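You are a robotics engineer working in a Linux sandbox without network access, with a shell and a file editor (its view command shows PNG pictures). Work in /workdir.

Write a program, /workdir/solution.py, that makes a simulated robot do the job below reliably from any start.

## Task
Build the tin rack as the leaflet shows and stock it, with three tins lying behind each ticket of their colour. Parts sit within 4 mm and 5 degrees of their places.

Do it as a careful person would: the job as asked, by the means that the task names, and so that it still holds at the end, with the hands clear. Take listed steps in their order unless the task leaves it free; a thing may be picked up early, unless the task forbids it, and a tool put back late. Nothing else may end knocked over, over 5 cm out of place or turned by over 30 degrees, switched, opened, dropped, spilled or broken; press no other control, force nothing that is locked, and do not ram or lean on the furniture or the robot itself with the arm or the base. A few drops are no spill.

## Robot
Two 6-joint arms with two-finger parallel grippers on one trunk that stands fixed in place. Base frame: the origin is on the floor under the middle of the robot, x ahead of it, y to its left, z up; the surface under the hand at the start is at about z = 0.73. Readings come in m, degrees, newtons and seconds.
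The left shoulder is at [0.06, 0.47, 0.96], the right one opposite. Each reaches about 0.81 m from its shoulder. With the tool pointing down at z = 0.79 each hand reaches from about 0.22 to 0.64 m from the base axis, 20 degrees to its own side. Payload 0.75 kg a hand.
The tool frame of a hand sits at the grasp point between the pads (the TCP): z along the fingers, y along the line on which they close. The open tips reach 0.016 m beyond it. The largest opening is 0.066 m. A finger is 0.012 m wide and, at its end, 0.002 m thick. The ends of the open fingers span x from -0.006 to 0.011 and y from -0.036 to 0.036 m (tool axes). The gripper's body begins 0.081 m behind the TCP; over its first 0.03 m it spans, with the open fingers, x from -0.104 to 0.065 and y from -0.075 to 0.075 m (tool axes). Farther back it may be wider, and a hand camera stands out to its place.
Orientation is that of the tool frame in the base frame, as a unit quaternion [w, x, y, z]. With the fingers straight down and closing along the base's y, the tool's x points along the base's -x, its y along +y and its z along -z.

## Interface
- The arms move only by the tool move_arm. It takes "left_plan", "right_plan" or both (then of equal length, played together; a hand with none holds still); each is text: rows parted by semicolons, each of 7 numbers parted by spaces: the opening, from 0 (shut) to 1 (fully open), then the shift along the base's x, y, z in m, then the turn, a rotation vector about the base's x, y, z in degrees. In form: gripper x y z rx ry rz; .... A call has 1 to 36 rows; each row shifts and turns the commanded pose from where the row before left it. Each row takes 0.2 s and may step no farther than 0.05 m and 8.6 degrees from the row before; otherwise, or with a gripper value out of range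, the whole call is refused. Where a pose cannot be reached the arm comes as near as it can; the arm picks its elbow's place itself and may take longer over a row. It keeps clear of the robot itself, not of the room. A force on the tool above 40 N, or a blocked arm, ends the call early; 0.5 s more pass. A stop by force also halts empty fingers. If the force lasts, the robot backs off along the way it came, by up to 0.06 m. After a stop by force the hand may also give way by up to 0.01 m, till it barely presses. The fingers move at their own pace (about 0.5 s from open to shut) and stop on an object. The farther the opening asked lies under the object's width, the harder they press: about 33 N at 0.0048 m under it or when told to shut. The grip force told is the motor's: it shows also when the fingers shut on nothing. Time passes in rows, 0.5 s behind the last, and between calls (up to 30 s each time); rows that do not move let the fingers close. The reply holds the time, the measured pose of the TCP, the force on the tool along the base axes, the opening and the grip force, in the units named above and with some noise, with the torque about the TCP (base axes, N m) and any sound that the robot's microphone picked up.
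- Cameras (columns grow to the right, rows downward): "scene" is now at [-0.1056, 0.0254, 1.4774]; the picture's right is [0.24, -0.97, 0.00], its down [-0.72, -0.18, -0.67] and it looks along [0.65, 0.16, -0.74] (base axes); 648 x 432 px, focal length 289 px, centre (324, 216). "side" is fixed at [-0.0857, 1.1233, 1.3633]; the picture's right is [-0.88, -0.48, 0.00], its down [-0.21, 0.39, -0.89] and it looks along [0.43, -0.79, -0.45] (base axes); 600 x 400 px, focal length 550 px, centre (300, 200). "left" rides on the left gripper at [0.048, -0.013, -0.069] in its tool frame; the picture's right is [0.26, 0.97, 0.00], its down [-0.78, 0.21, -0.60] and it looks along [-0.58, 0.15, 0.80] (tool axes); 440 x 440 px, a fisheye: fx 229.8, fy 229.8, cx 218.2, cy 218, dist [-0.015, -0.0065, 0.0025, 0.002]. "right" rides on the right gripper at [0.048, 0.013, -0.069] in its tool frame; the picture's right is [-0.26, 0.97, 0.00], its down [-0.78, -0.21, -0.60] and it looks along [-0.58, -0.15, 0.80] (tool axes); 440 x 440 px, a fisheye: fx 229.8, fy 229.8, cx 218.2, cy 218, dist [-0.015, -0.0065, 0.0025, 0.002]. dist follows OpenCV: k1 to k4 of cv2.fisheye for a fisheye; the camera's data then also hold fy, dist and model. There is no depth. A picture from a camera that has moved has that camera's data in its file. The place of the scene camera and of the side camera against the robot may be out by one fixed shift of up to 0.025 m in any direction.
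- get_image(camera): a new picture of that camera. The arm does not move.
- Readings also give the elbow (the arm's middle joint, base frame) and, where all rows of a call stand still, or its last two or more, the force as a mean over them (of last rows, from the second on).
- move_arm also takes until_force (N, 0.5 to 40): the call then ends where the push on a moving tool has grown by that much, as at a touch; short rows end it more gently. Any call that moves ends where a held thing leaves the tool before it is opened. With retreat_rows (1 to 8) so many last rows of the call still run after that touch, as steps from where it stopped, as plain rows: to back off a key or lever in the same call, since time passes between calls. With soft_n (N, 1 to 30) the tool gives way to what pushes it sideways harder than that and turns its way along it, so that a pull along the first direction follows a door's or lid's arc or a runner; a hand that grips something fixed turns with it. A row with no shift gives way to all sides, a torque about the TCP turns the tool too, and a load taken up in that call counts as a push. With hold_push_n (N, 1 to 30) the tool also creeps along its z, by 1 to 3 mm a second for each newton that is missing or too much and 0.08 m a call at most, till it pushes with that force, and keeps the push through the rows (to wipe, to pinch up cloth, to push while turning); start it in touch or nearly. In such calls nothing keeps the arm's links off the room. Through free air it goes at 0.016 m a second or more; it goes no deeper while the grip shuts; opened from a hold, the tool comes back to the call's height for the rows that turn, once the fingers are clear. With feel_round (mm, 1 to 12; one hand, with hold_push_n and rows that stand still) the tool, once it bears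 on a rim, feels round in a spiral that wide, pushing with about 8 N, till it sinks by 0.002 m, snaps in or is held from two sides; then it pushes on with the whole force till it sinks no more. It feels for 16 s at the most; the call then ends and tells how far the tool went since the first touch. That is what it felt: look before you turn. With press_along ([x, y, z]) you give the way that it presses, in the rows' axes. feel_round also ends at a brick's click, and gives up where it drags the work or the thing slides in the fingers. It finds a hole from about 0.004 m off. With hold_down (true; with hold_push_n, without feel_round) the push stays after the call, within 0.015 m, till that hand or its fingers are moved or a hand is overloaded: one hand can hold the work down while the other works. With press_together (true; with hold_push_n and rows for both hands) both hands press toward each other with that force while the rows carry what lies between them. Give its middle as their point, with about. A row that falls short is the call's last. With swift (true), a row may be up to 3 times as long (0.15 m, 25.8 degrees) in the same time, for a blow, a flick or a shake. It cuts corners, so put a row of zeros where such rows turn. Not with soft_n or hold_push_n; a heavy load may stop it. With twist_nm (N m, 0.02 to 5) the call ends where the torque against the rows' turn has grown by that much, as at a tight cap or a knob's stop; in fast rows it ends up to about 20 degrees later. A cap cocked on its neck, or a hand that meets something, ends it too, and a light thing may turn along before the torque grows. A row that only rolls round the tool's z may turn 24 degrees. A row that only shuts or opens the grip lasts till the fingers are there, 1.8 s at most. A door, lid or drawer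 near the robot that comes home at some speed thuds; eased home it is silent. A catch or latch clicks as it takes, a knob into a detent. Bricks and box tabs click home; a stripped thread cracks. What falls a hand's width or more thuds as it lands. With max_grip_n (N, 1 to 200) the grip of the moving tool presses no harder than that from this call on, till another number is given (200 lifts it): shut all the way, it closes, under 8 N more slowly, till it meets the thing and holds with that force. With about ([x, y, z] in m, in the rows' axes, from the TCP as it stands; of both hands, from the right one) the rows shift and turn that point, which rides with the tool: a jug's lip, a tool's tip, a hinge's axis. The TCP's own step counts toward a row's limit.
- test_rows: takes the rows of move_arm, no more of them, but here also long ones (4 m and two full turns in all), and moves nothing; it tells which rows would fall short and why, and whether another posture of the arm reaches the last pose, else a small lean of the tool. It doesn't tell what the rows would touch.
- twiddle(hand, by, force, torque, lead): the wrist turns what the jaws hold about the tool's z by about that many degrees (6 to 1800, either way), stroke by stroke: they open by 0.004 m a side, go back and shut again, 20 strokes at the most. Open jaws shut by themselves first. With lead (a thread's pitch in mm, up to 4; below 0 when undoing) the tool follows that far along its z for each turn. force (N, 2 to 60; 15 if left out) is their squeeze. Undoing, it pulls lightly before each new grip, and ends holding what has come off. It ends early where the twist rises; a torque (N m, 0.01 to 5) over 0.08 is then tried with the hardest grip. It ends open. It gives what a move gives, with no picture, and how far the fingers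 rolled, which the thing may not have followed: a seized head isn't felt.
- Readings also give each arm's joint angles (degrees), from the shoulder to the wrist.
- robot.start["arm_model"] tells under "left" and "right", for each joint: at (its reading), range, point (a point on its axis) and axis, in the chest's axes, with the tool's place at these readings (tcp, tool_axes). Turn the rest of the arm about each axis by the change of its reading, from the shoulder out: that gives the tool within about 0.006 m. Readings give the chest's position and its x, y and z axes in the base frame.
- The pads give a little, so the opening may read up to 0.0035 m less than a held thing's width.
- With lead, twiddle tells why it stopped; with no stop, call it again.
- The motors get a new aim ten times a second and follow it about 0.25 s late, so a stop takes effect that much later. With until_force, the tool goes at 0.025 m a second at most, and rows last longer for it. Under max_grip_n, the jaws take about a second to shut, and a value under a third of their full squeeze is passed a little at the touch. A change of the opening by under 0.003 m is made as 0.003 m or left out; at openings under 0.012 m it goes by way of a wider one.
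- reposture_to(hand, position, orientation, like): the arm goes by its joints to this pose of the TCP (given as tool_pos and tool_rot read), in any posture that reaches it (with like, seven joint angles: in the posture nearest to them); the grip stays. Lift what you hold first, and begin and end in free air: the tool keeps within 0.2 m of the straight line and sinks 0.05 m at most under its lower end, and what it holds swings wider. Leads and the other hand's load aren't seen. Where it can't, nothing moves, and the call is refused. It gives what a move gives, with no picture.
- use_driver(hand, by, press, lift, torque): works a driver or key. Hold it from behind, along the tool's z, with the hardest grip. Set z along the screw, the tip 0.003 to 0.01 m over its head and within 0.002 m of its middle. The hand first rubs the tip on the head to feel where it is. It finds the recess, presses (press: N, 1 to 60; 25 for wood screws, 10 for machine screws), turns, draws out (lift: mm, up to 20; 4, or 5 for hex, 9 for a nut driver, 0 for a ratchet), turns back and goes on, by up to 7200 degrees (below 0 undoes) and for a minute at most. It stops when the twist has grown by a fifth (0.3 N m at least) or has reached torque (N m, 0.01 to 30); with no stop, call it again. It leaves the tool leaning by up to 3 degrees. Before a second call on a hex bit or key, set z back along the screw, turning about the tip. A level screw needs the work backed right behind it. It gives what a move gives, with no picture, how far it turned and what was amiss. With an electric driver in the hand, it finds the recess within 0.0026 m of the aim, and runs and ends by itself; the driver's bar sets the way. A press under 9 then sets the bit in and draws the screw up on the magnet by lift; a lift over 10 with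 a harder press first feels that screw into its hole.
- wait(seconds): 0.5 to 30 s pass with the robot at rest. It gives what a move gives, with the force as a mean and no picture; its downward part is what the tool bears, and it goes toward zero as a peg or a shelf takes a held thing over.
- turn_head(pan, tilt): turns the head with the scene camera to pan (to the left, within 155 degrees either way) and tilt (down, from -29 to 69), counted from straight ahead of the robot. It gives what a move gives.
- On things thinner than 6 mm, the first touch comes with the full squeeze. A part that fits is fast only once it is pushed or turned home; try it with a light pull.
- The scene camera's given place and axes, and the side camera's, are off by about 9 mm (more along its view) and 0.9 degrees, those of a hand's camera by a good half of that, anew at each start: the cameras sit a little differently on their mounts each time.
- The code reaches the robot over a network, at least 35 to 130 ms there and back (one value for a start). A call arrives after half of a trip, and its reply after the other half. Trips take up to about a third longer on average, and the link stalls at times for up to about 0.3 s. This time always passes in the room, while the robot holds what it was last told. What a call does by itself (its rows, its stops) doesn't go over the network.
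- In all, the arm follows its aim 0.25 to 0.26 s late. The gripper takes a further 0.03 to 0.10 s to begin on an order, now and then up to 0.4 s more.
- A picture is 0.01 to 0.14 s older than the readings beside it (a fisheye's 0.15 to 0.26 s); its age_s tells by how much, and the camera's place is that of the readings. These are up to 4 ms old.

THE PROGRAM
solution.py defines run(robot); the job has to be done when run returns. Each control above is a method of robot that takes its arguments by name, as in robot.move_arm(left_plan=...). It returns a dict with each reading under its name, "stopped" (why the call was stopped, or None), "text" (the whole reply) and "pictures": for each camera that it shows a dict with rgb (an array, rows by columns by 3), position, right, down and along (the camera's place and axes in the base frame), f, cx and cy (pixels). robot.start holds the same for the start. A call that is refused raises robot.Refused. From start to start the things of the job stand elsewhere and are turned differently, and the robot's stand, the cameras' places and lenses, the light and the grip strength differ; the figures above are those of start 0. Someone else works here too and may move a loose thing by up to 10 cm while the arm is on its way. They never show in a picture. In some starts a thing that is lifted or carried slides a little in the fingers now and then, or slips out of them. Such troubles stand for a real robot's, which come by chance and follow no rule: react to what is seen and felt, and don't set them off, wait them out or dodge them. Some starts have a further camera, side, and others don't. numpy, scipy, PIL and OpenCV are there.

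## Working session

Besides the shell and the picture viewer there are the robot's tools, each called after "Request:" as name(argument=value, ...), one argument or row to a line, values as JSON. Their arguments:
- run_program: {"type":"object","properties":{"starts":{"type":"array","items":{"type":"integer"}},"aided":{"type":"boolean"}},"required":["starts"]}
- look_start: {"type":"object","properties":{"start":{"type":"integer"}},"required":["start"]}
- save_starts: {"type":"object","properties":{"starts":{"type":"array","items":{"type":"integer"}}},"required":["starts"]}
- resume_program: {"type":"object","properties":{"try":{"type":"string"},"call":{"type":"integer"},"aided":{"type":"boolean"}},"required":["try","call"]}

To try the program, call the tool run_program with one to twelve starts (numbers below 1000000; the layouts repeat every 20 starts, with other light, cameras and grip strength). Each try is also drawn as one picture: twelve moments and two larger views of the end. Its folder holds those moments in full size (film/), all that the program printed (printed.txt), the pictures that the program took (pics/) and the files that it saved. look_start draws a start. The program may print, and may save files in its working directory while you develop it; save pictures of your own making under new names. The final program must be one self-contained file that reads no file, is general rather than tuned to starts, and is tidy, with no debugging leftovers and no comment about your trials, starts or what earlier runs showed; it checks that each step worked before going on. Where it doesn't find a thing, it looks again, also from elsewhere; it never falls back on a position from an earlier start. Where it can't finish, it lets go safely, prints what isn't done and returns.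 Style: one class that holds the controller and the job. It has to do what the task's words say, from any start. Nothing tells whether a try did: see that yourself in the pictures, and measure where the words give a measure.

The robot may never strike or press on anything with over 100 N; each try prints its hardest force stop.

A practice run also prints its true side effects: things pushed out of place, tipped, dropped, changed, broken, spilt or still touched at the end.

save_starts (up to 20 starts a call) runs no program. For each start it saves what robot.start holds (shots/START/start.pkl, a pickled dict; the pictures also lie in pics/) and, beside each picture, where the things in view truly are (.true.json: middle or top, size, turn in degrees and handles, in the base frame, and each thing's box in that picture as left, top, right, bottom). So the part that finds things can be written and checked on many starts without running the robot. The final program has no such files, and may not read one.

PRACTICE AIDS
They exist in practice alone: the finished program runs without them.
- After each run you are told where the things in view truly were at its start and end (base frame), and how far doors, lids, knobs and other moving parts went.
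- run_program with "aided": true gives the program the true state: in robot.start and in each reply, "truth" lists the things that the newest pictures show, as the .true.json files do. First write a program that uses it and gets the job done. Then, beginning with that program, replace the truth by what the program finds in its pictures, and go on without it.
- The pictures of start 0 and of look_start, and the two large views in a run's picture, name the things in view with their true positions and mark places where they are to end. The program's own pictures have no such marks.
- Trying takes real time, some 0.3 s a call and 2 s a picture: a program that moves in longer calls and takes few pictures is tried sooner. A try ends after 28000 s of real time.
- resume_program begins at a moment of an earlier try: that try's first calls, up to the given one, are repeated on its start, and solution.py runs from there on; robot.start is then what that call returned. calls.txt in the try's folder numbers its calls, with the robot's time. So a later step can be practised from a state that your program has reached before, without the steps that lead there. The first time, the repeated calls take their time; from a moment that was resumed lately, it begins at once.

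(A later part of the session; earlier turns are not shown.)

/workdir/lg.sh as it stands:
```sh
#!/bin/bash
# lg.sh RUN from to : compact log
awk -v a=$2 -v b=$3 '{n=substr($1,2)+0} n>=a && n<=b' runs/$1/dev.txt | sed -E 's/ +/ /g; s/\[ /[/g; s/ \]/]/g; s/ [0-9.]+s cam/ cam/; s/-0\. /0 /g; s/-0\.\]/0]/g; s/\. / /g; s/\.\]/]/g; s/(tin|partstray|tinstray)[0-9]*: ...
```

View /workdir/v/s.png

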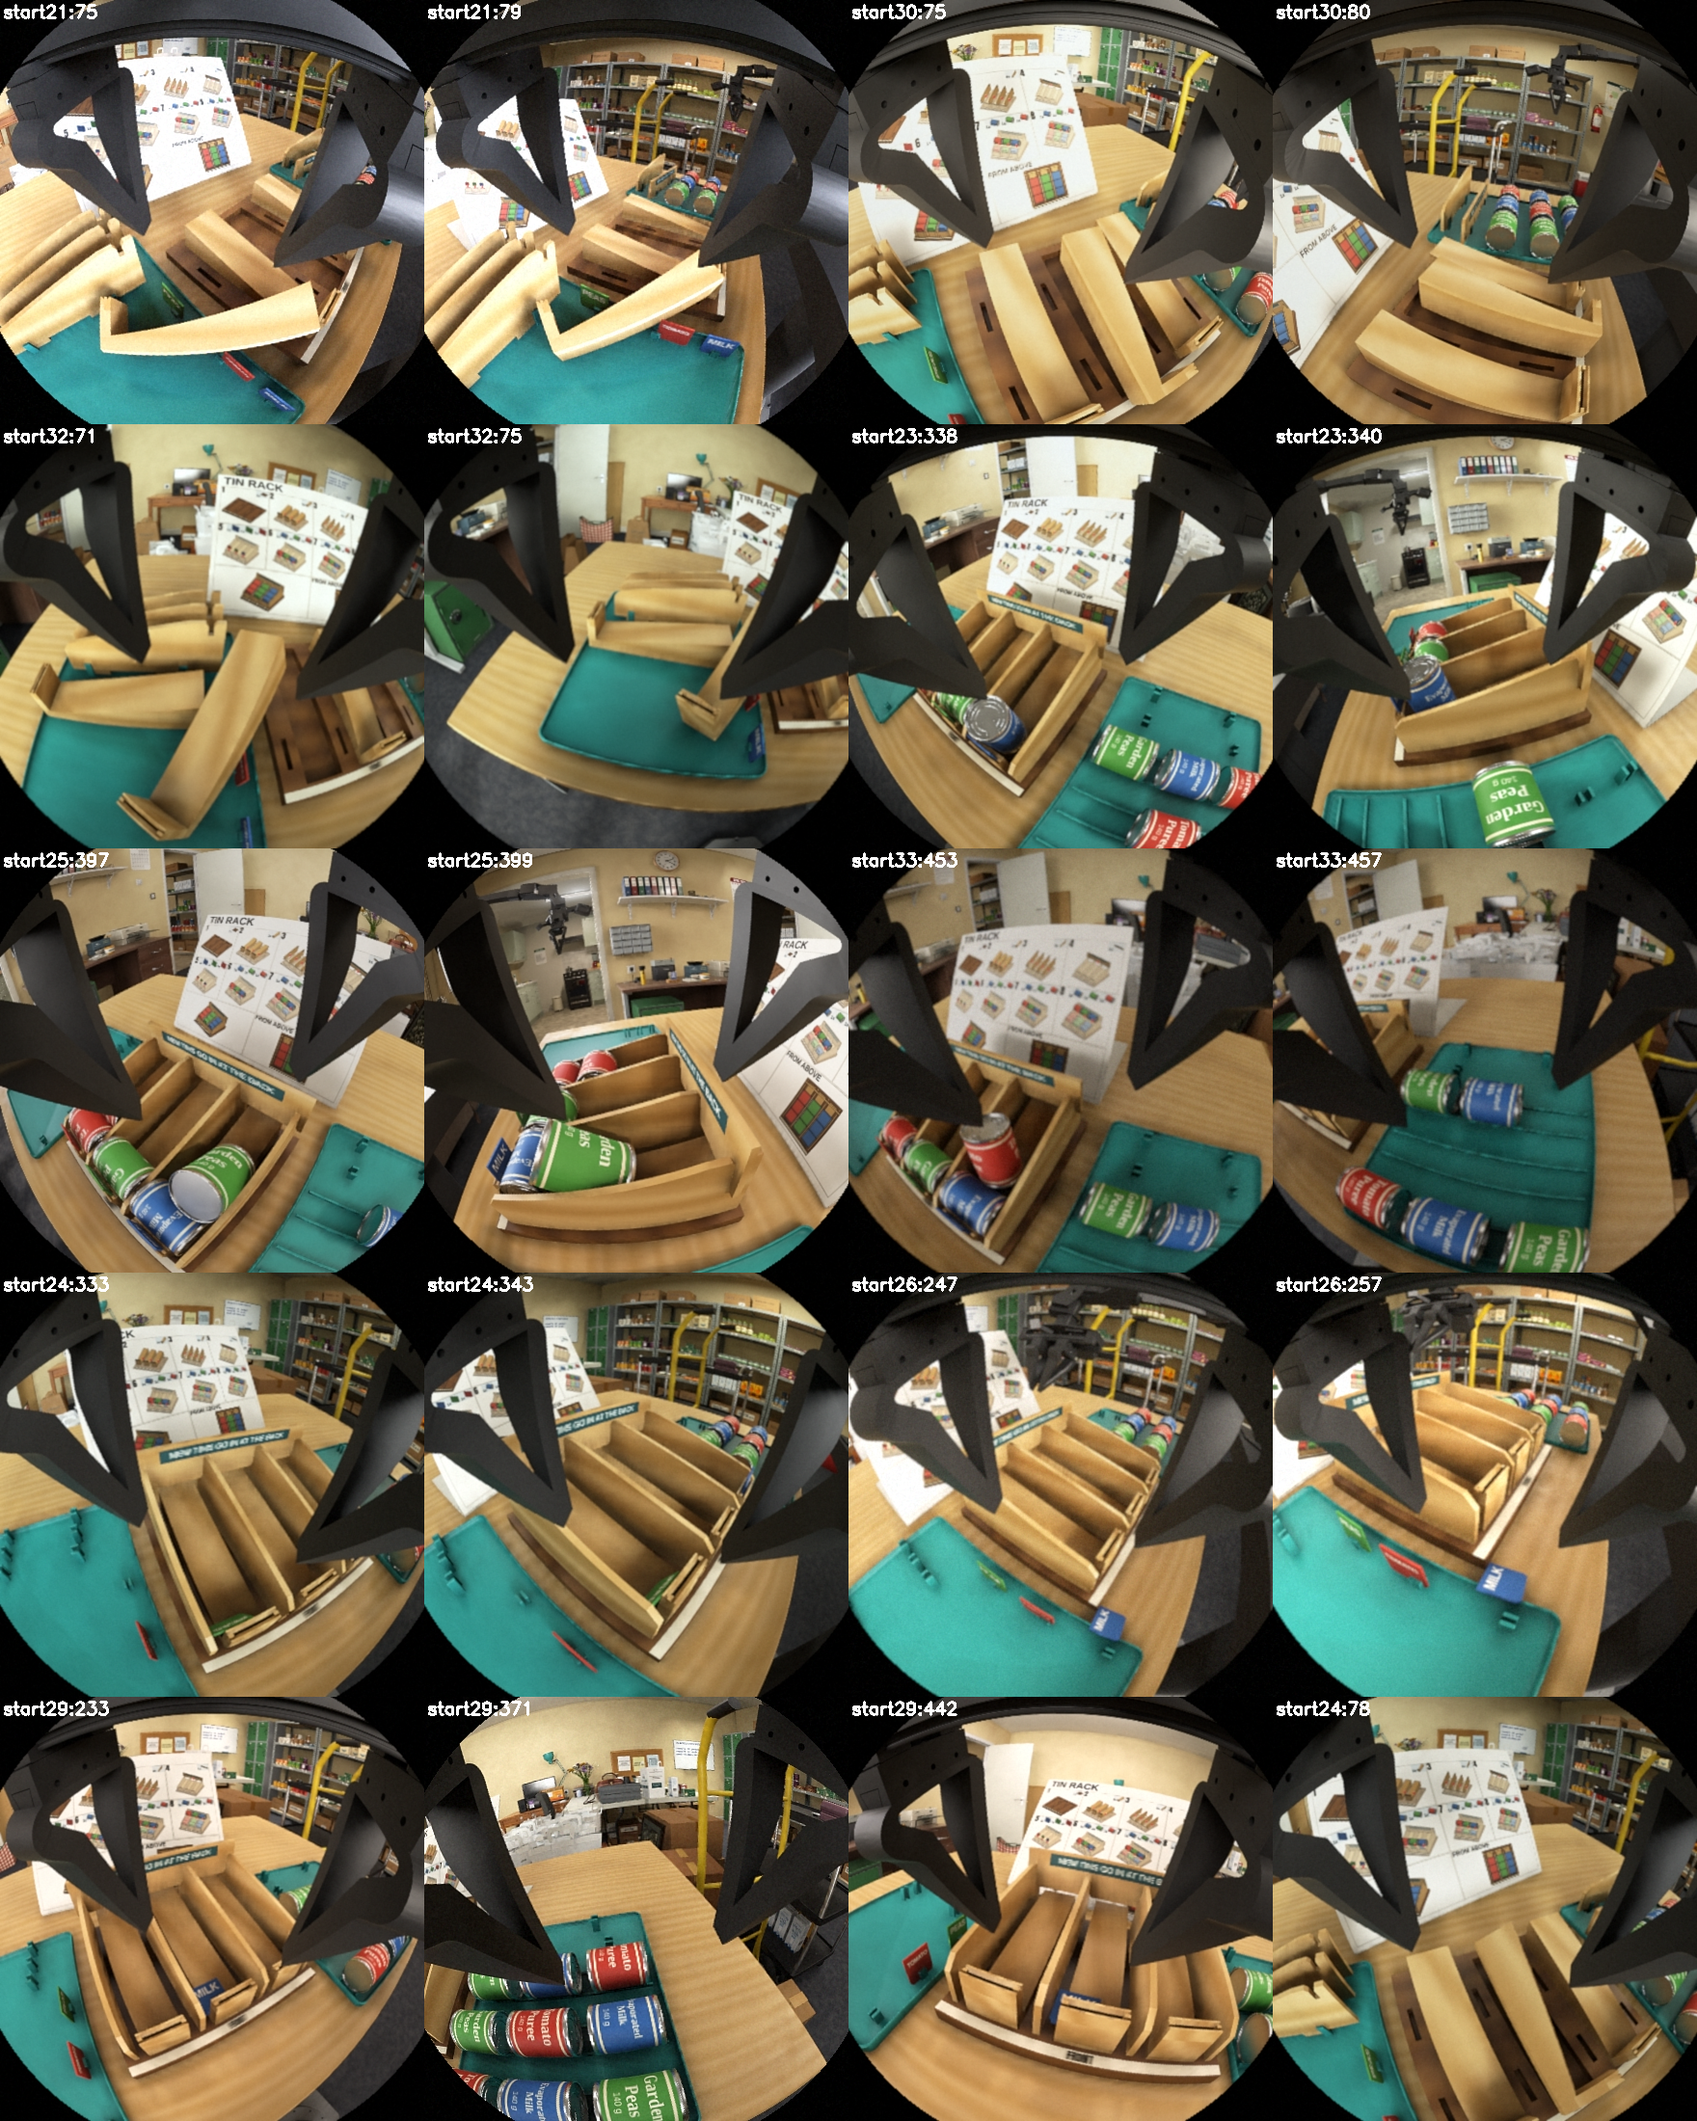

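```bash
cd /workdir; ./lg.sh 016_start21 79 90 170; echo; ./lg.sh 016_start30 82 96 170; echo;  ./lg.sh 016_start24 75 160 150 | grep -v " move \| look "
```

```text
[79 186] look left cam [-0.5 0 0][0.1 0 0.3] base:94/0.87 
[79 186] best fit -3.5 [442.9 34.5 736.2][-10.7 3.8 8.1]
[79 186] FOUND ramp 4 moved [-23.1 37.5 -72.9][3.1 66.9 -50.1] at [407 234.1 763.8][-43.1 76.2 -109.2]
[79 186] TAKE left ramp 4 u25.0 y-10.0 z20.6 EDGE along [0 10 0] roll 0
[80 199] l move [397 211 846] err [-0.1 -0.2 1.3] [0.2 -0.5 -0.6] F [1.9 0.5 2.1] gap 49.0 
[81 199] look left cam [0.2 -0.1 -0.2][-0.1 0 -0.1] base:135/0.94 ramp4:75/0.59 ramp 4[0.4 -1.3 -0.3][0.1 0.2 -0.6] 
[82 201] l move [401 207 793] err [-0.8 1.4 -0.1] [0.2 0.3 0.2] F [-4.5 3.9 2.7] gap 49.0 
[83 203] l touch [399 207 785] err [1.5 -1.2 1.9] [-0.5 -0.4 0.1] F [1.8 -1.4 4.6] gap 48.7 
[86 208] l move [396 213 846] err [-0.5 1.4 -0.7] [0.2 0.3 -0.2] F [0.2 -0.4 -4.4] gap 48.7 
[86 208] MISSED gap 48.7 force 0 
[86 208] MARK search ramp 4
[87 212] l move [384 251 929] err [0.8 1.1 0.9] [0 -0.1 0.2] F [-0.1 0.4 -3.9] gap 65.8 
[88 212] look left cam [0.2 0.2 0.4][-0.1 0 0] base:171/0.89 
[88 212] best fit 39.0 [405.9 237.7 766][-40.6 83.9 -112.5]
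[89 226] l move [320 212 933] err [0.7 -0.4 1.3] [-0.2 0.1 0.1] F [4.2 -5.5 -0.5] gap 65.8 
[90 226] look left cam [-0.1 -0.2 -0.2][0 0 0.1] base:179/0.83 
[90 226] best fit 27.3 [405.4 236.9 766.4][-40.6 83.9 -112.6]
[90 226] FOUND ramp 4 moved [-0.5 3.1 1][2.9 2 -6.6] at [405.8 237.4 766][-40.4 83.9 -112.3]
[90 226] TAKE left ramp 4 u50.0 y-10.0 z22.9 EDGE along [-2.6 9.7 -0.2] roll 0

[82 214] look left cam [-0.1 0.4 0.1][0 0.1 0] base:200/0.79 
[82 214] best fit 11.6 [437.1 45.7 770.2][87.1 -8.2 -8.9]
[82 214] FOUND ramp 4 moved [-11.5 -15.8 -52.5][77.7 -23.4 4.1] at [437.1 45.1 769][87 -8.2 -8.6]
[82 214] TAKE right ramp 4 u0.0 y10.0 z18.4 EDGE along [7 -7.1 0.6] roll 5
[83 228] l move [360 520 1021] err [0 0 0.9] [0.2 -0.2 -0.3] F [0.7 0.5 -3.9] gap 65.9 
[84 234] r move [407 33 832] err [-0.6 -0.7 -0.7] [0 0.2 0.1] F [-5 -12.6 2.3] gap 44.1 
[85 234] look right cam [-0.4 0.5 -1.3][-0.3 -0.2 -0.1] base:190/0.93 ramp4:155/0.59 ramp 4[0.1 -0.2 0.1][-0.6 0.1 0] base[0.3 0.3 0][0 0 0] 
[86 237] r move [425 30 783] err [-0.4 0.6 -1.5] [0 0 0] F [-5.4 -11.5 3] gap 44.1 
[87 238] r touch [422 28 773] err [-1.3 -0.2 -1.8] [0.2 0 -0.2] F [-1.1 1 1.8] gap 44.1 
[90 243] r move [408 32 828] err [-0.2 -2.5 -4.5] [-0.7 0.3 -0.1] F [3.1 4.9 -4.7] gap 44.1 
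[90 243] MISSED gap 44.1 force 0 
[90 243] MARK search ramp 4
[91 249] r move [360 -520 1022] err [0.1 0.5 1.8] [0.1 0.1 0.1] F [6.5 -0.4 0] gap 44.1 
[92 254] l move [425 66 927] err [-0.3 -0.4 -0.4] [-0.1 -0.1 -0.2] F [-4.9 7.9 -0.9] gap 65.9 
[93 254] look left cam [0.4 0.3 0.4][0 0.1 0] base:253/0.88 
[93 254] best fit 18.8 [417.2 11.2 776][-89.9 14.7 -17.2]
[94 268] l move [347 44 937] err [0.3 -1.1 0.7] [0 0.1 -0.1] F [3.8 -8.1 -0.6] gap 65.9 
[95 268] look left cam [-0.1 -0.1 0.7][0 0 0] base:302/0.82 
[95 268] best fit 18.8 [410.7 9.9 775][-89.9 13.2 -20.2]
[95 268] FOUND ramp 4 moved [-26.6 -35.1 6.2][-170.3 48.5 -7.4] at [410.7 9.9 775][-89.9 13.2 -20.2]
[95 268] TAKE right ramp 4 u0.0 y-10.0 z18.4 EDGE along [7 7.1 0.6] roll 0
[96 283] l move [360 520 1021] err [0.2 0.4 1.8] [0.1 -0.3 -0.1] F [5.5 -0.1 1.4] gap 65.9 

[75 169] LOST ramp 4
[76 171] MARK search ramp 4
[78 173] best fit 21.0 [497.7 73.6 765.3][77 -1 -6.2]
[81 193] best fit 11.7 [483.7 38.7 778.4][-113.5 14.3 -9.5]
[83 210] best fit 1.0 [464 48.2 774.8][-104.1 9.7 -11.6]
[85 224] best fit 1.3 [494.6 44.6 740.4][-5.3 3.8 -0.1]
[87 238] best fit 21.0 [499.6 81.5 771][90.5 -1.2 -6.6]
[89 252] best fit 22.4 [511.6 177.2 740.4][-3.4 4.1 -2.7]
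[91 267] best fit 10.8 [397.1 224.4 754.4][81.1 -1.1 -2.5]
[93 280] best fit -0.4 [500 42.7 736.5][-15.9 3.4 1.4]
[95 297] best fit -1.8 [438.9 174.4 755.1][-96.5 10.7 -9.5]
[97 313] best fit -26.5 [464.9 167.1 755][-90 3.1 -3.1]
[99 333] best fit 18.7 [499 78.4 769.5][82.4 -1.2 -6.6]
[101 352] best fit 11.1 [461.8 0.3 768.5][4.4 123.8 126.2]
[103 372] best fit -0.0 [512.5 366.3 734.3][3.9 -3.9 -89.7]
[105 387] best fit -0.0 [512.5 366.3 734.3][3.9 -3.9 -89.7]
[107 405] best fit 11.6 [498.8 75.7 766.8][77.6 -0.4 -6.2]
[109 422] best fit 17.3 [498 72.5 763.6][72.2 -0.6 -6.6]
[109 422] FOUND ramp 4 moved [-8.1 -2.5 -61.1][69.1 -10.5 4.9] at [498 72.5 763.6][72.2 -0.6 -6.6]
[109 422] TAKE left ramp 4 u0.0 y10.0 z18.4 EDGE along [0 -10 0] roll 0
[113 444] l touch [500 63 781] err [-0.3 -0.9 1.1] [-0.2 -0.2 0] F [-0.5 -0.3 3.4] gap 44.0 
[116 448] MISSED gap 44.4 force 0 
[116 448] MARK search ramp 4
[118 450] best fit 23.1 [499.6 79.6 765.6][79.7 -2 -6.9]
[120 467] best fit 7.3 [498.3 74.3 763.5][68.7 -0.7 -7.4]
[122 486] best fit 20.0 [499 74.1 762][68.6 -0.8 -7.8]
[122 486] FOUND ramp 4 moved [0.1 0.1 -2.5][-4.5 0 -0.4] at [498.6 74.3 762.7][68.8 -0.9 -7.3]
[122 486] TAKE left ramp 4 u25.0 y10.0 z20.6 EDGE along [2.6 -9.7 0.2] roll 0
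[126 507] l touch [522 62 777] err [0.1 0.7 -0.7] [0 0.2 0.3] F [-0.3 -0.3 2.4] gap 48.8 
[129 511] MISSED gap 49.2 force 0 
[129 511] MARK search ramp 4
[131 514] best fit 29.8 [497.5 83 770.7][82.6 1.3 -8]
[133 531] best fit 5.7 [498.6 82.5 768.3][83.5 0.2 -5.8]
[133 531] FOUND ramp 4 moved [0 8.2 5.6][14.6 -0.9 1.5] at [498.6 82.5 768.3][83.5 0.2 -5.8]
[133 531] TAKE left ramp 4 u25.0 y10.0 z20.6 EDGE along [5 -8.7 0.4] roll 0
[137 554] l touch [514 64 779] err [-0.3 -1.2 1.7] [-0.4 -0.1 -0.2] F [1.3 -1.6 2.4] gap 49.2 
[140 559] MISSED gap 48.8 force 0 
[140 559] MARK search ramp 4
[142 564] best fit 19.9 [485.6 48.7 776.1][-100 10.3 -9.1]
[144 581] best fit 10.9 [440.5 102 773.3][97.2 -1.8 -1.8]
[146 601] best fit 7.7 [498.2 80.6 761.9][71.1 1.3 -4.5]
[148 618] best fit 12.0 [498.9 83.2 763.3][71.8 1.3 -6.3]
[148 618] FOUND ramp 4 moved [0.2 1.2 -5.2][-11.6 1.8 0.7] at [498.9 83.2 763.3][71.8 1.3 -6.3]
[148 618] TAKE left ramp 4 u0.0 y10.0 z18.4 EDGE along [0 -10 0] roll 0
[152 638] l touch [475 72 774] err [-0.6 -0.2 -0.9] [0 0 -0.1] F [-2.1 1.8 1.2] gap 44.0 
[153 638] took gap 30.3 force 26 u-4.0 y-0.0 z18.0 EDGE along [-0.1 -10 0]
[154 640] l touch [473 69 804] err [-0.4 0.8 -1.9] [0.2 0.2 0.1] F [-0.9 1.2 -5.7] gap 30.3 
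[157 644] TAKE right ramp 4 u38.5 y0.0 z26.0 p-30.0 roll 0
```

```bash
cd /workdir; export OMP_NUM_THREADS=1 OPENBLAS_NUM_THREADS=1; cat t_find.py; for s in 20 23 25 26 28 29 31 32 33; do echo == $s; grep -h "DROP [rt][ai][mn]\|FOUND ramp\|FOUND tin" runs/016_start$s/dev.txt | cut -c1-140; done; ./lg.sh 016_start31 58 75 150 | grep -v "best fit"
```

```text
"""t_find.py RUN:call:name ... : search for a thing in a recorded look as if it were lost"""
from show import *
import time
ims=[]
for a in sys.argv[1:]:
    run,c,name=a.split(':');name=name.replace('_',' ');d,v=get(run,int(c));b=builder(d['after'])
    b.out=open('/dev/null','w')
    for t in b.things.values(): t.misses=t.searches=0
    old=b.pose(name);around=b.middle(name)+np.random.default_rng(1).uniform(-.06,.06,3);b.things[name].doubtful=True
    if b.holder(name): b.arms[b.holder(name)].held=None
    b.hang(name,None);b.frames[name].local=shift(z=-0.3)@old
    t=time.time();S=b.sightings(v,name,b.resting_places(name,around));t1=time.time()-t
    E=[b.best_fit(v,name,[T]) for T in S];k=int(np.argmax([e[0] for e in E]));b.go_back(E[k][1])
    print(a,'%.0fs %.0fs'%(t1,time.time()-t-t1),'best',k,np.array([e[0] for e in E]).round().astype(int),lib.fmt(difference(old,b.pose(name))),flush=True)
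    ims.append(overlay(b,v,1.3,names=b.family(name)))
cv2.imwrite('v/s.png',tile(ims,3))
== 20
[30 69] DROP ramp 3 [458.3 383.5 859.1][  0.    0.2 -73.6]
[37 94] FOUND ramp 3 moved [ -23.7   12.4 -123.3][  0.4  -0.8 -18.8] at [434.5 394.8 735.2][  0.8  -0.4 -92.4]
[519 1080] DROP tin 13 [501.2 -68.3 875.2][  8.1  -9.2 -89. ]
[526 1095] FOUND tin 13 moved [  -0.5  -12.1 -108.9][ 5.6 12.3  1.3] at [500.9 -79.1 767.4][  3.1   4.9 -88.4]
== 23
[30 73] DROP ramp 3 [439.7 220.8 835.1][  0.9   1.3 -50.9]
[37 97] FOUND ramp 3 moved [ -6.1 -31.2 -79.2][14.9 -2.7 17.3] at [435.7 188.8 756.8][ 15.8   5.  -33.1]
[332 670] DROP tin 17 [459.  -63.3 864.8][  0.1  -0.2 -90.9]
[396 886] NOT FOUND tin 17 moved [-0.1 -0.2  0.2][-0.   0.1  0. ] at [457.9 -62.5 865.4][ -0.1  -0.  -90.8]
== 25
[51 120] DROP ramp 2 [448.5 111.8 878.8][-27.2  18.9  72.3]
[60 158] FOUND ramp 2 moved [ -47.2   -1.3 -121.5][27.2 -2.7 22.8] at [401.9 109.  759.1][-9.4 -6.6 94.2]
[391 813] DROP tin 18 [458.8 -21.4 915.5][  5.9  -7.4 -95.1]
[456 1037] NOT FOUND tin 18 moved [-0.5  0.1  0.1][-0.  0. -0.] at [459.7 -20.6 918.5][  6.   -7.6 -95.2]
== 26
[61 139] DROP ramp 3 [419.7 163.  838.4][  12.8    5.2 -131.2]
[68 164] FOUND ramp 3 moved [ -83.7   17.2 -100.4][-14.5   4.7  51.7] at [337.3 178.6 740.5][ -2.3  -2.9 -79.8]
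== 28
[84 190] DROP ramp 4 [535.7 147.4 884.1][-21.1   2.5  89.3]
[91 211] FOUND ramp 4 moved [ -59.   -43.2 -118.5][ 18.4  -0.8 -18.5] at [478.5 102.2 768. ][-6.7 -8.8 69.5]
[365 832] FOUND tin 13 moved [-36.5 -35.5 -78.9][-0.1  0.8  0.6] at [ 302.  -268.1  761. ][ -1.    0.3 -87.2]
[441 987] DROP tin 17 [499.8 -98.9 870.9][  5.9  -6.8 -87.2]
[449 1008] FOUND tin 17 moved [ -65.3  -97.6 -106.6][  8.3   8.  -36.8] at [ 435.3 -195.7  764.7][   4.5    4.4 -124.7]
== 29
[30 70] DROP ramp 3 [509.5 189.1 858.5][-0.1 -0.2 -4. ]
[37 89] FOUND ramp 3 moved [   0.    19.9 -114.1][-1.1  0.7  1.4] at [511.8 206.5 746.7][-1.6  0.1 -2.5]
== 31
[51 114] DROP ramp 2 [519.  188.6 840.3][ 2.7 -3.5 42.3]
[58 140] FOUND ramp 2 moved [-50.1  -2.3 -81.2][ -3.3 -10.6  43.5] at [469.8 184.5 761.1][ -3.6 -11.9  86. ]
[71 200] FOUND ramp 2 moved [ -6.9  -2.2 -35.8][0.1 0.  3.3] at [464.4 180.4 759.4][ -4.  -12.1  89.4]
[374 800] DROP tin 13 [436.8 -36.9 858.7][ 12.6  -9.3 -91.1]
[382 818] FOUND tin 13 moved [ -2.4  -8.6 -97.9][10.6 17.3 -6. ] at [433.8 -46.6 765.7][  5.8  11.7 -98.6]
== 32
[36 91] FOUND ramp 3 moved [  -5.4   -2.7 -118.5][ 0.6 -0.5  0.5] at [435.1 458.  734.6][  0.7  -0.5 -92. ]
[66 161] DROP ramp 2 [463.7 339.  837.3][  0.3   0.  -34.9]
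[190 1093] NOT FOUND ramp 2 moved [-216.7 -532.6  -85.6][-38.7  74.  -46.8] at [ 250.2 -194.9  753.4][-62.2  62.  -74.3]
== 33
[30 68] DROP ramp 3 [441.9 199.6 846.7][  17.5    2.  -147.1]
[67 320] FOUND ramp 3 moved [ -18.5  -31.5 -110.1][-23.5   7.2 -35. ] at [424.8 167.1 738. ][  0.2  35.2 175.4]
[448 1145] DROP tin 16 [ 506.9 -107.5  880.8][  2.9 -12.2 -89.1]
[512 1346] NOT FOUND tin 16 moved [-0.3  0.1 -0.1][-0. -0. -0.] at [ 508.  -105.3  882.6][  3.5 -12.3 -89.2]
[58 140] look left cam [0.2 0 -0.2][0.1 -0.1 0] base:336/0.86 
[58 140] FOUND ramp 2 moved [-50.1 -2.3 -81.2][-3.3 -10.6 43.5] at [469.8 184.5 761.1][-3.6 -11.9 86]
[58 140] TAKE left ramp 2 u12.5 y0.0 z21.3 p0.0 roll 0
[59 155] l move [459 195 846] err [-2 -0.1 -1.4] [0.1 0.3 -0.2] F [-7.5 6.1 0.7] gap 61.6 
[60 155] look left cam [0 0.3 0][-0.1 -0.1 0.1] base:193/0.98 ramp2:89/0.96 ramp 2[0 -0.2 -0.2][0 0.2 -0.1] 
[61 157] l move [465 198 792] err [-0.7 0.7 -1.2] [0 0.1 0] F [-0.2 -1.3 1.4] gap 61.6 
[62 159] took gap 49.6 force 33 u13.0 y0.0 z20.0 p-0.0
[63 160] TEXT stopped in row 5 (left hand): the held thing left the tool; the commanded pose is now the measured one []
[64 161] l touch [467 196 826] err [1.8 -1.7 4.2] [-0.5 -0.6 0.3] F [0.4 1.1 -2.8] gap 0.0 FAILED 
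[64 161] LOST ramp 2
[65 163] l move [466 197 867] err [-0.5 0.7 1.3] [-0.1 -0.2 0.2] F [-1.4 0.1 -4.3] gap 0.0 
[65 163] MARK search ramp 2
[66 168] l move [435 231 929] err [-0.7 0.1 1.1] [0 -0.1 0.1] F [8.1 -6.1 -0.4] gap 65.9 
[67 168] look left cam [0.1 0.1 0][0 -0.1 0] base:276/0.78 
[68 184] l move [319 200 924] err [0.3 -0.1 1.9] [-0.2 -0.2 -0.1] F [4.6 -5 -1.1] gap 65.9 
[69 184] look left cam [0.3 0.5 -0.1][0.1 0 -0.1] base:208/0.62 
[70 200] l move [456 285 939] err [-0.3 -0.2 -0.4] [0.1 0.2 0.4] F [-8.3 0.6 0] gap 65.9 
[71 200] look left cam [-0.5 0 0.2][0 -0.1 0.1] base:264/0.82 
[71 200] FOUND ramp 2 moved [-6.9 -2.2 -35.8][0.1 0 3.3] at [464.4 180.4 759.4][-4 -12.1 89.4]
[71 200] TAKE left ramp 2 u12.5 y0.0 z28.3 p-0.0f roll 0
[72 214] l move [453 186 852] err [0.1 1.7 -0.5] [0.1 -0.1 0.1] F [-5.3 5.7 1.3] gap 61.9 
[73 214] look left cam [0 -1 -0.2][0.2 0 0] base:229/0.90 ramp2:138/0.90 ramp 2[-0.2 -0.1 0][0.1 0 -0.1] 
[74 216] l move [457 187 797] err [-0.4 0.6 -0.3] [0.3 0.1 -0.1] F [1.2 -0.7 2.9] gap 61.9 
[75 218] took gap 49.6 force 33 u13.3 y0.0 z27.8 p0.2f
```

```bash
cd /workdir; ./lg.sh 016_start33 311 385 130 | grep -v " move \|look" | head -50
```

```text
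[311 821] LOST ticket 6
[312 823] MARK search ticket 6
[314 825] best fit 4.4 [366.9 249.4 734][-76.9 -55.8 55.8]
[316 833] best fit 8.3 [364.9 250.6 734.7][-80.9 -50.5 51.4]
[316 833] FOUND ticket 6 moved [-13.6 26.5 -90][-78.4 -50.1 59.1] at [366 251.5 733.7][-75.2 -53.5 54.3]
[316 833] TAKE left ticket 6 u0.0 y-10.0 z14.0 EDGE along [0 10 0] roll 0
[320 845] l touch [354 256 750] err [3.5 -2.4 5.1] [-0.6 -0.8 -0.1] F [0.5 -0.6 12.1] gap 52.2 
[321 846] took gap 38.9 force 23 u-0.0 y-5.0 z15.2 EDGE along [0 10 0]
[322 848] l touch [354 258 784] err [-0.6 0.5 -0.9] [0.1 0.1 -0.3] F [0 0.5 -4.7] gap 38.9 
[324 853] TEXT stopped in row 20 (left hand): the held thing left the tool; the commanded pose is now the measured one []
[325 854] LOST ticket 6
[326 856] MARK search ticket 6
[329 866] best fit 0.5 [400.7 108.7 753][0 0 144]
[331 874] best fit 1.4 [394 109.1 753.5][17 34 119.1]
[333 882] best fit -0.0 [405.2 120.4 862][-15.8 -61.8 155.4]
[335 890] best fit -0.0 [405.2 120.4 862][-15.8 -61.8 155.4]
[337 898] best fit 1.0 [412.5 94.5 758][34.7 106.7 106.7]
[339 906] best fit 2.8 [397.3 110.5 753.5][18.1 31.3 116.8]
[341 916] best fit 1.5 [392.3 86.4 753.7][16.4 29.4 115.4]
[343 922] best fit 1.2 [429.1 51 745][0 0 108]
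[345 929] best fit -0.0 [365.6 253.3 734.5][-76.2 -51.4 54.5]
[347 937] best fit 2.3 [408 116 753][0 0 120]
[349 947] best fit 4.2 [395.8 105 751.5][8.6 6.3 113.7]
[351 954] best fit -0.0 [365.6 253.3 734.5][-76.2 -51.4 54.5]
[353 963] best fit 1.4 [416 113.7 753.9][-11.7 -19.1 120.7]
[353 963] FOUND ticket 6 moved [-10.6 -4.4 -104.1][-39.5 36.1 -47.2] at [394.6 116.1 758][2.9 9.1 117.3]
[353 963] TAKE left ticket 6 u-13.0 y0.0 z30.0 p10.0f roll 0
[357 974] took gap 1.1 force 23 u-12.8 y0.0 z28.4 p10.1f
[358 975] l touch [406 104 831] err [-0.7 0 -0.5] [0 0.1 0.1] F [-0.4 0.7 -4.3] gap 1.1 
[359 975] PLACE left ticket 6 u-10.2 y-0.1 z28.4 p11.6f
[366 993] l touch [382 116 824] err [2.1 0.7 -0.1] [-0.4 -0.4 0] F [-0.1 1.2 2.5] gap 1.1 off [-0.7 3.6 6.9][0.4 0.3 -0.1]
[367 995] l touch [383 114 819] err [3.7 -1.7 9.2] [-0.8 -0.8 0.1] F [-0.1 1.7 15.9] gap 1.1 off [1.1 1.1 2.4][-0.1 -0.1 0.1]
[368 996] l touch [383 113 819] err [-0.3 -0.5 0.3] [-0.1 0.1 0.1] F [0.9 -1 1.1] gap 1.1 
[372 999] DONE ticket 6 [0 0 0][0 0 0] 193s
[372 999] MARK bring tin 20 to y=81
[372 999] TAKE right tin 20 u0.0 y0.0 z-2.0 p-30.0f roll 0
[377 1013] took gap 53.3 force 23 u1.3 y-0.0 z-1.8 p-30.0f
[378 1014] r touch [464 -391 799] err [-2.4 0.5 -1.1] [0.1 0.8 0.2] F [0.5 0.6 -6.6] gap 53.3 
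[379 1014] PLACE right tin 20 u0.8 y0.1 z-2.1 p-29.5f
```

```bash
cd /workdir; ls; cat build.sh; wc -l src/*.py
```

```text
a_fam.py
a_fr2.py
a_fr3.py
a_fr4.py
a_fric.py
a_grip.py
a_joint.py
a_jump.py
a_keep.py
a_kit.py
a_lag.py
a_m.py
a_ortho.py
a_pre.py
a_rim.py
a_show.py
a_stat.py
a_top.py
a_tr.py
a_tray.py
build.sh
dev.py
dev.txt
e.py
ed.py
eng.py
fake.py
fit_base.pkl
fit_cams.pkl
fit_left.pkl
fit_right.pkl
kin.py
lg.sh
lib.py
lib0.py
m_base.py
m_kin.py
m_kin2.py
m_left.py
m_right.py
mkresume.py
ortho.py
pics
runs
shapes0.py
shots
show.py
showm.py
solution.py
solution_014_dev.py
src
src_013
src_014
start0
t_acq.py
t_block.py
t_col.py
t_edge.py
t_ev.py
t_fake.py
t_far.py
t_fh.py
t_find.py
t_height.py
t_lay.py
t_mount.py
t_piv.py
t_plan.py
t_raw.py
t_rc.py
t_rect.py
t_replay.py
t_scene.py
t_stand.py
t_z.py
tools.py
truth.py
v
vis0.py
#!/bin/bash
# build.sh [extra dev files]: lib.py = all but run(); solution.py = lib + extras (or the final file with none)
cd /workdir; cat src/[1-8]*.py src/x_dev.py > lib.py
if [ $# = 0 ]; then cat src/[1-9]*.py > solution.py; else cat lib.py "$@" > solution.py; fi
python -c "import ast;ast.parse(open('solution.py').read())"
   165 src/10_geometry.py
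   274 src/20_shapes.py
   233 src/30_vision.py
   226 src/40_estimate.py
   273 src/50_look.py
   249 src/60_motion.py
   147 src/65_find.py
   109 src/70_plan.py
   385 src/80_job.py
    10 src/90_run.py
    99 src/x_dev.py
    51 src/x_drift.py
    12 src/x_full.py
    22 src/x_resume.py
    87 src/x_show.py
    33 src/x_stress.py
    10 src/x_survey.py
  2385 total
```

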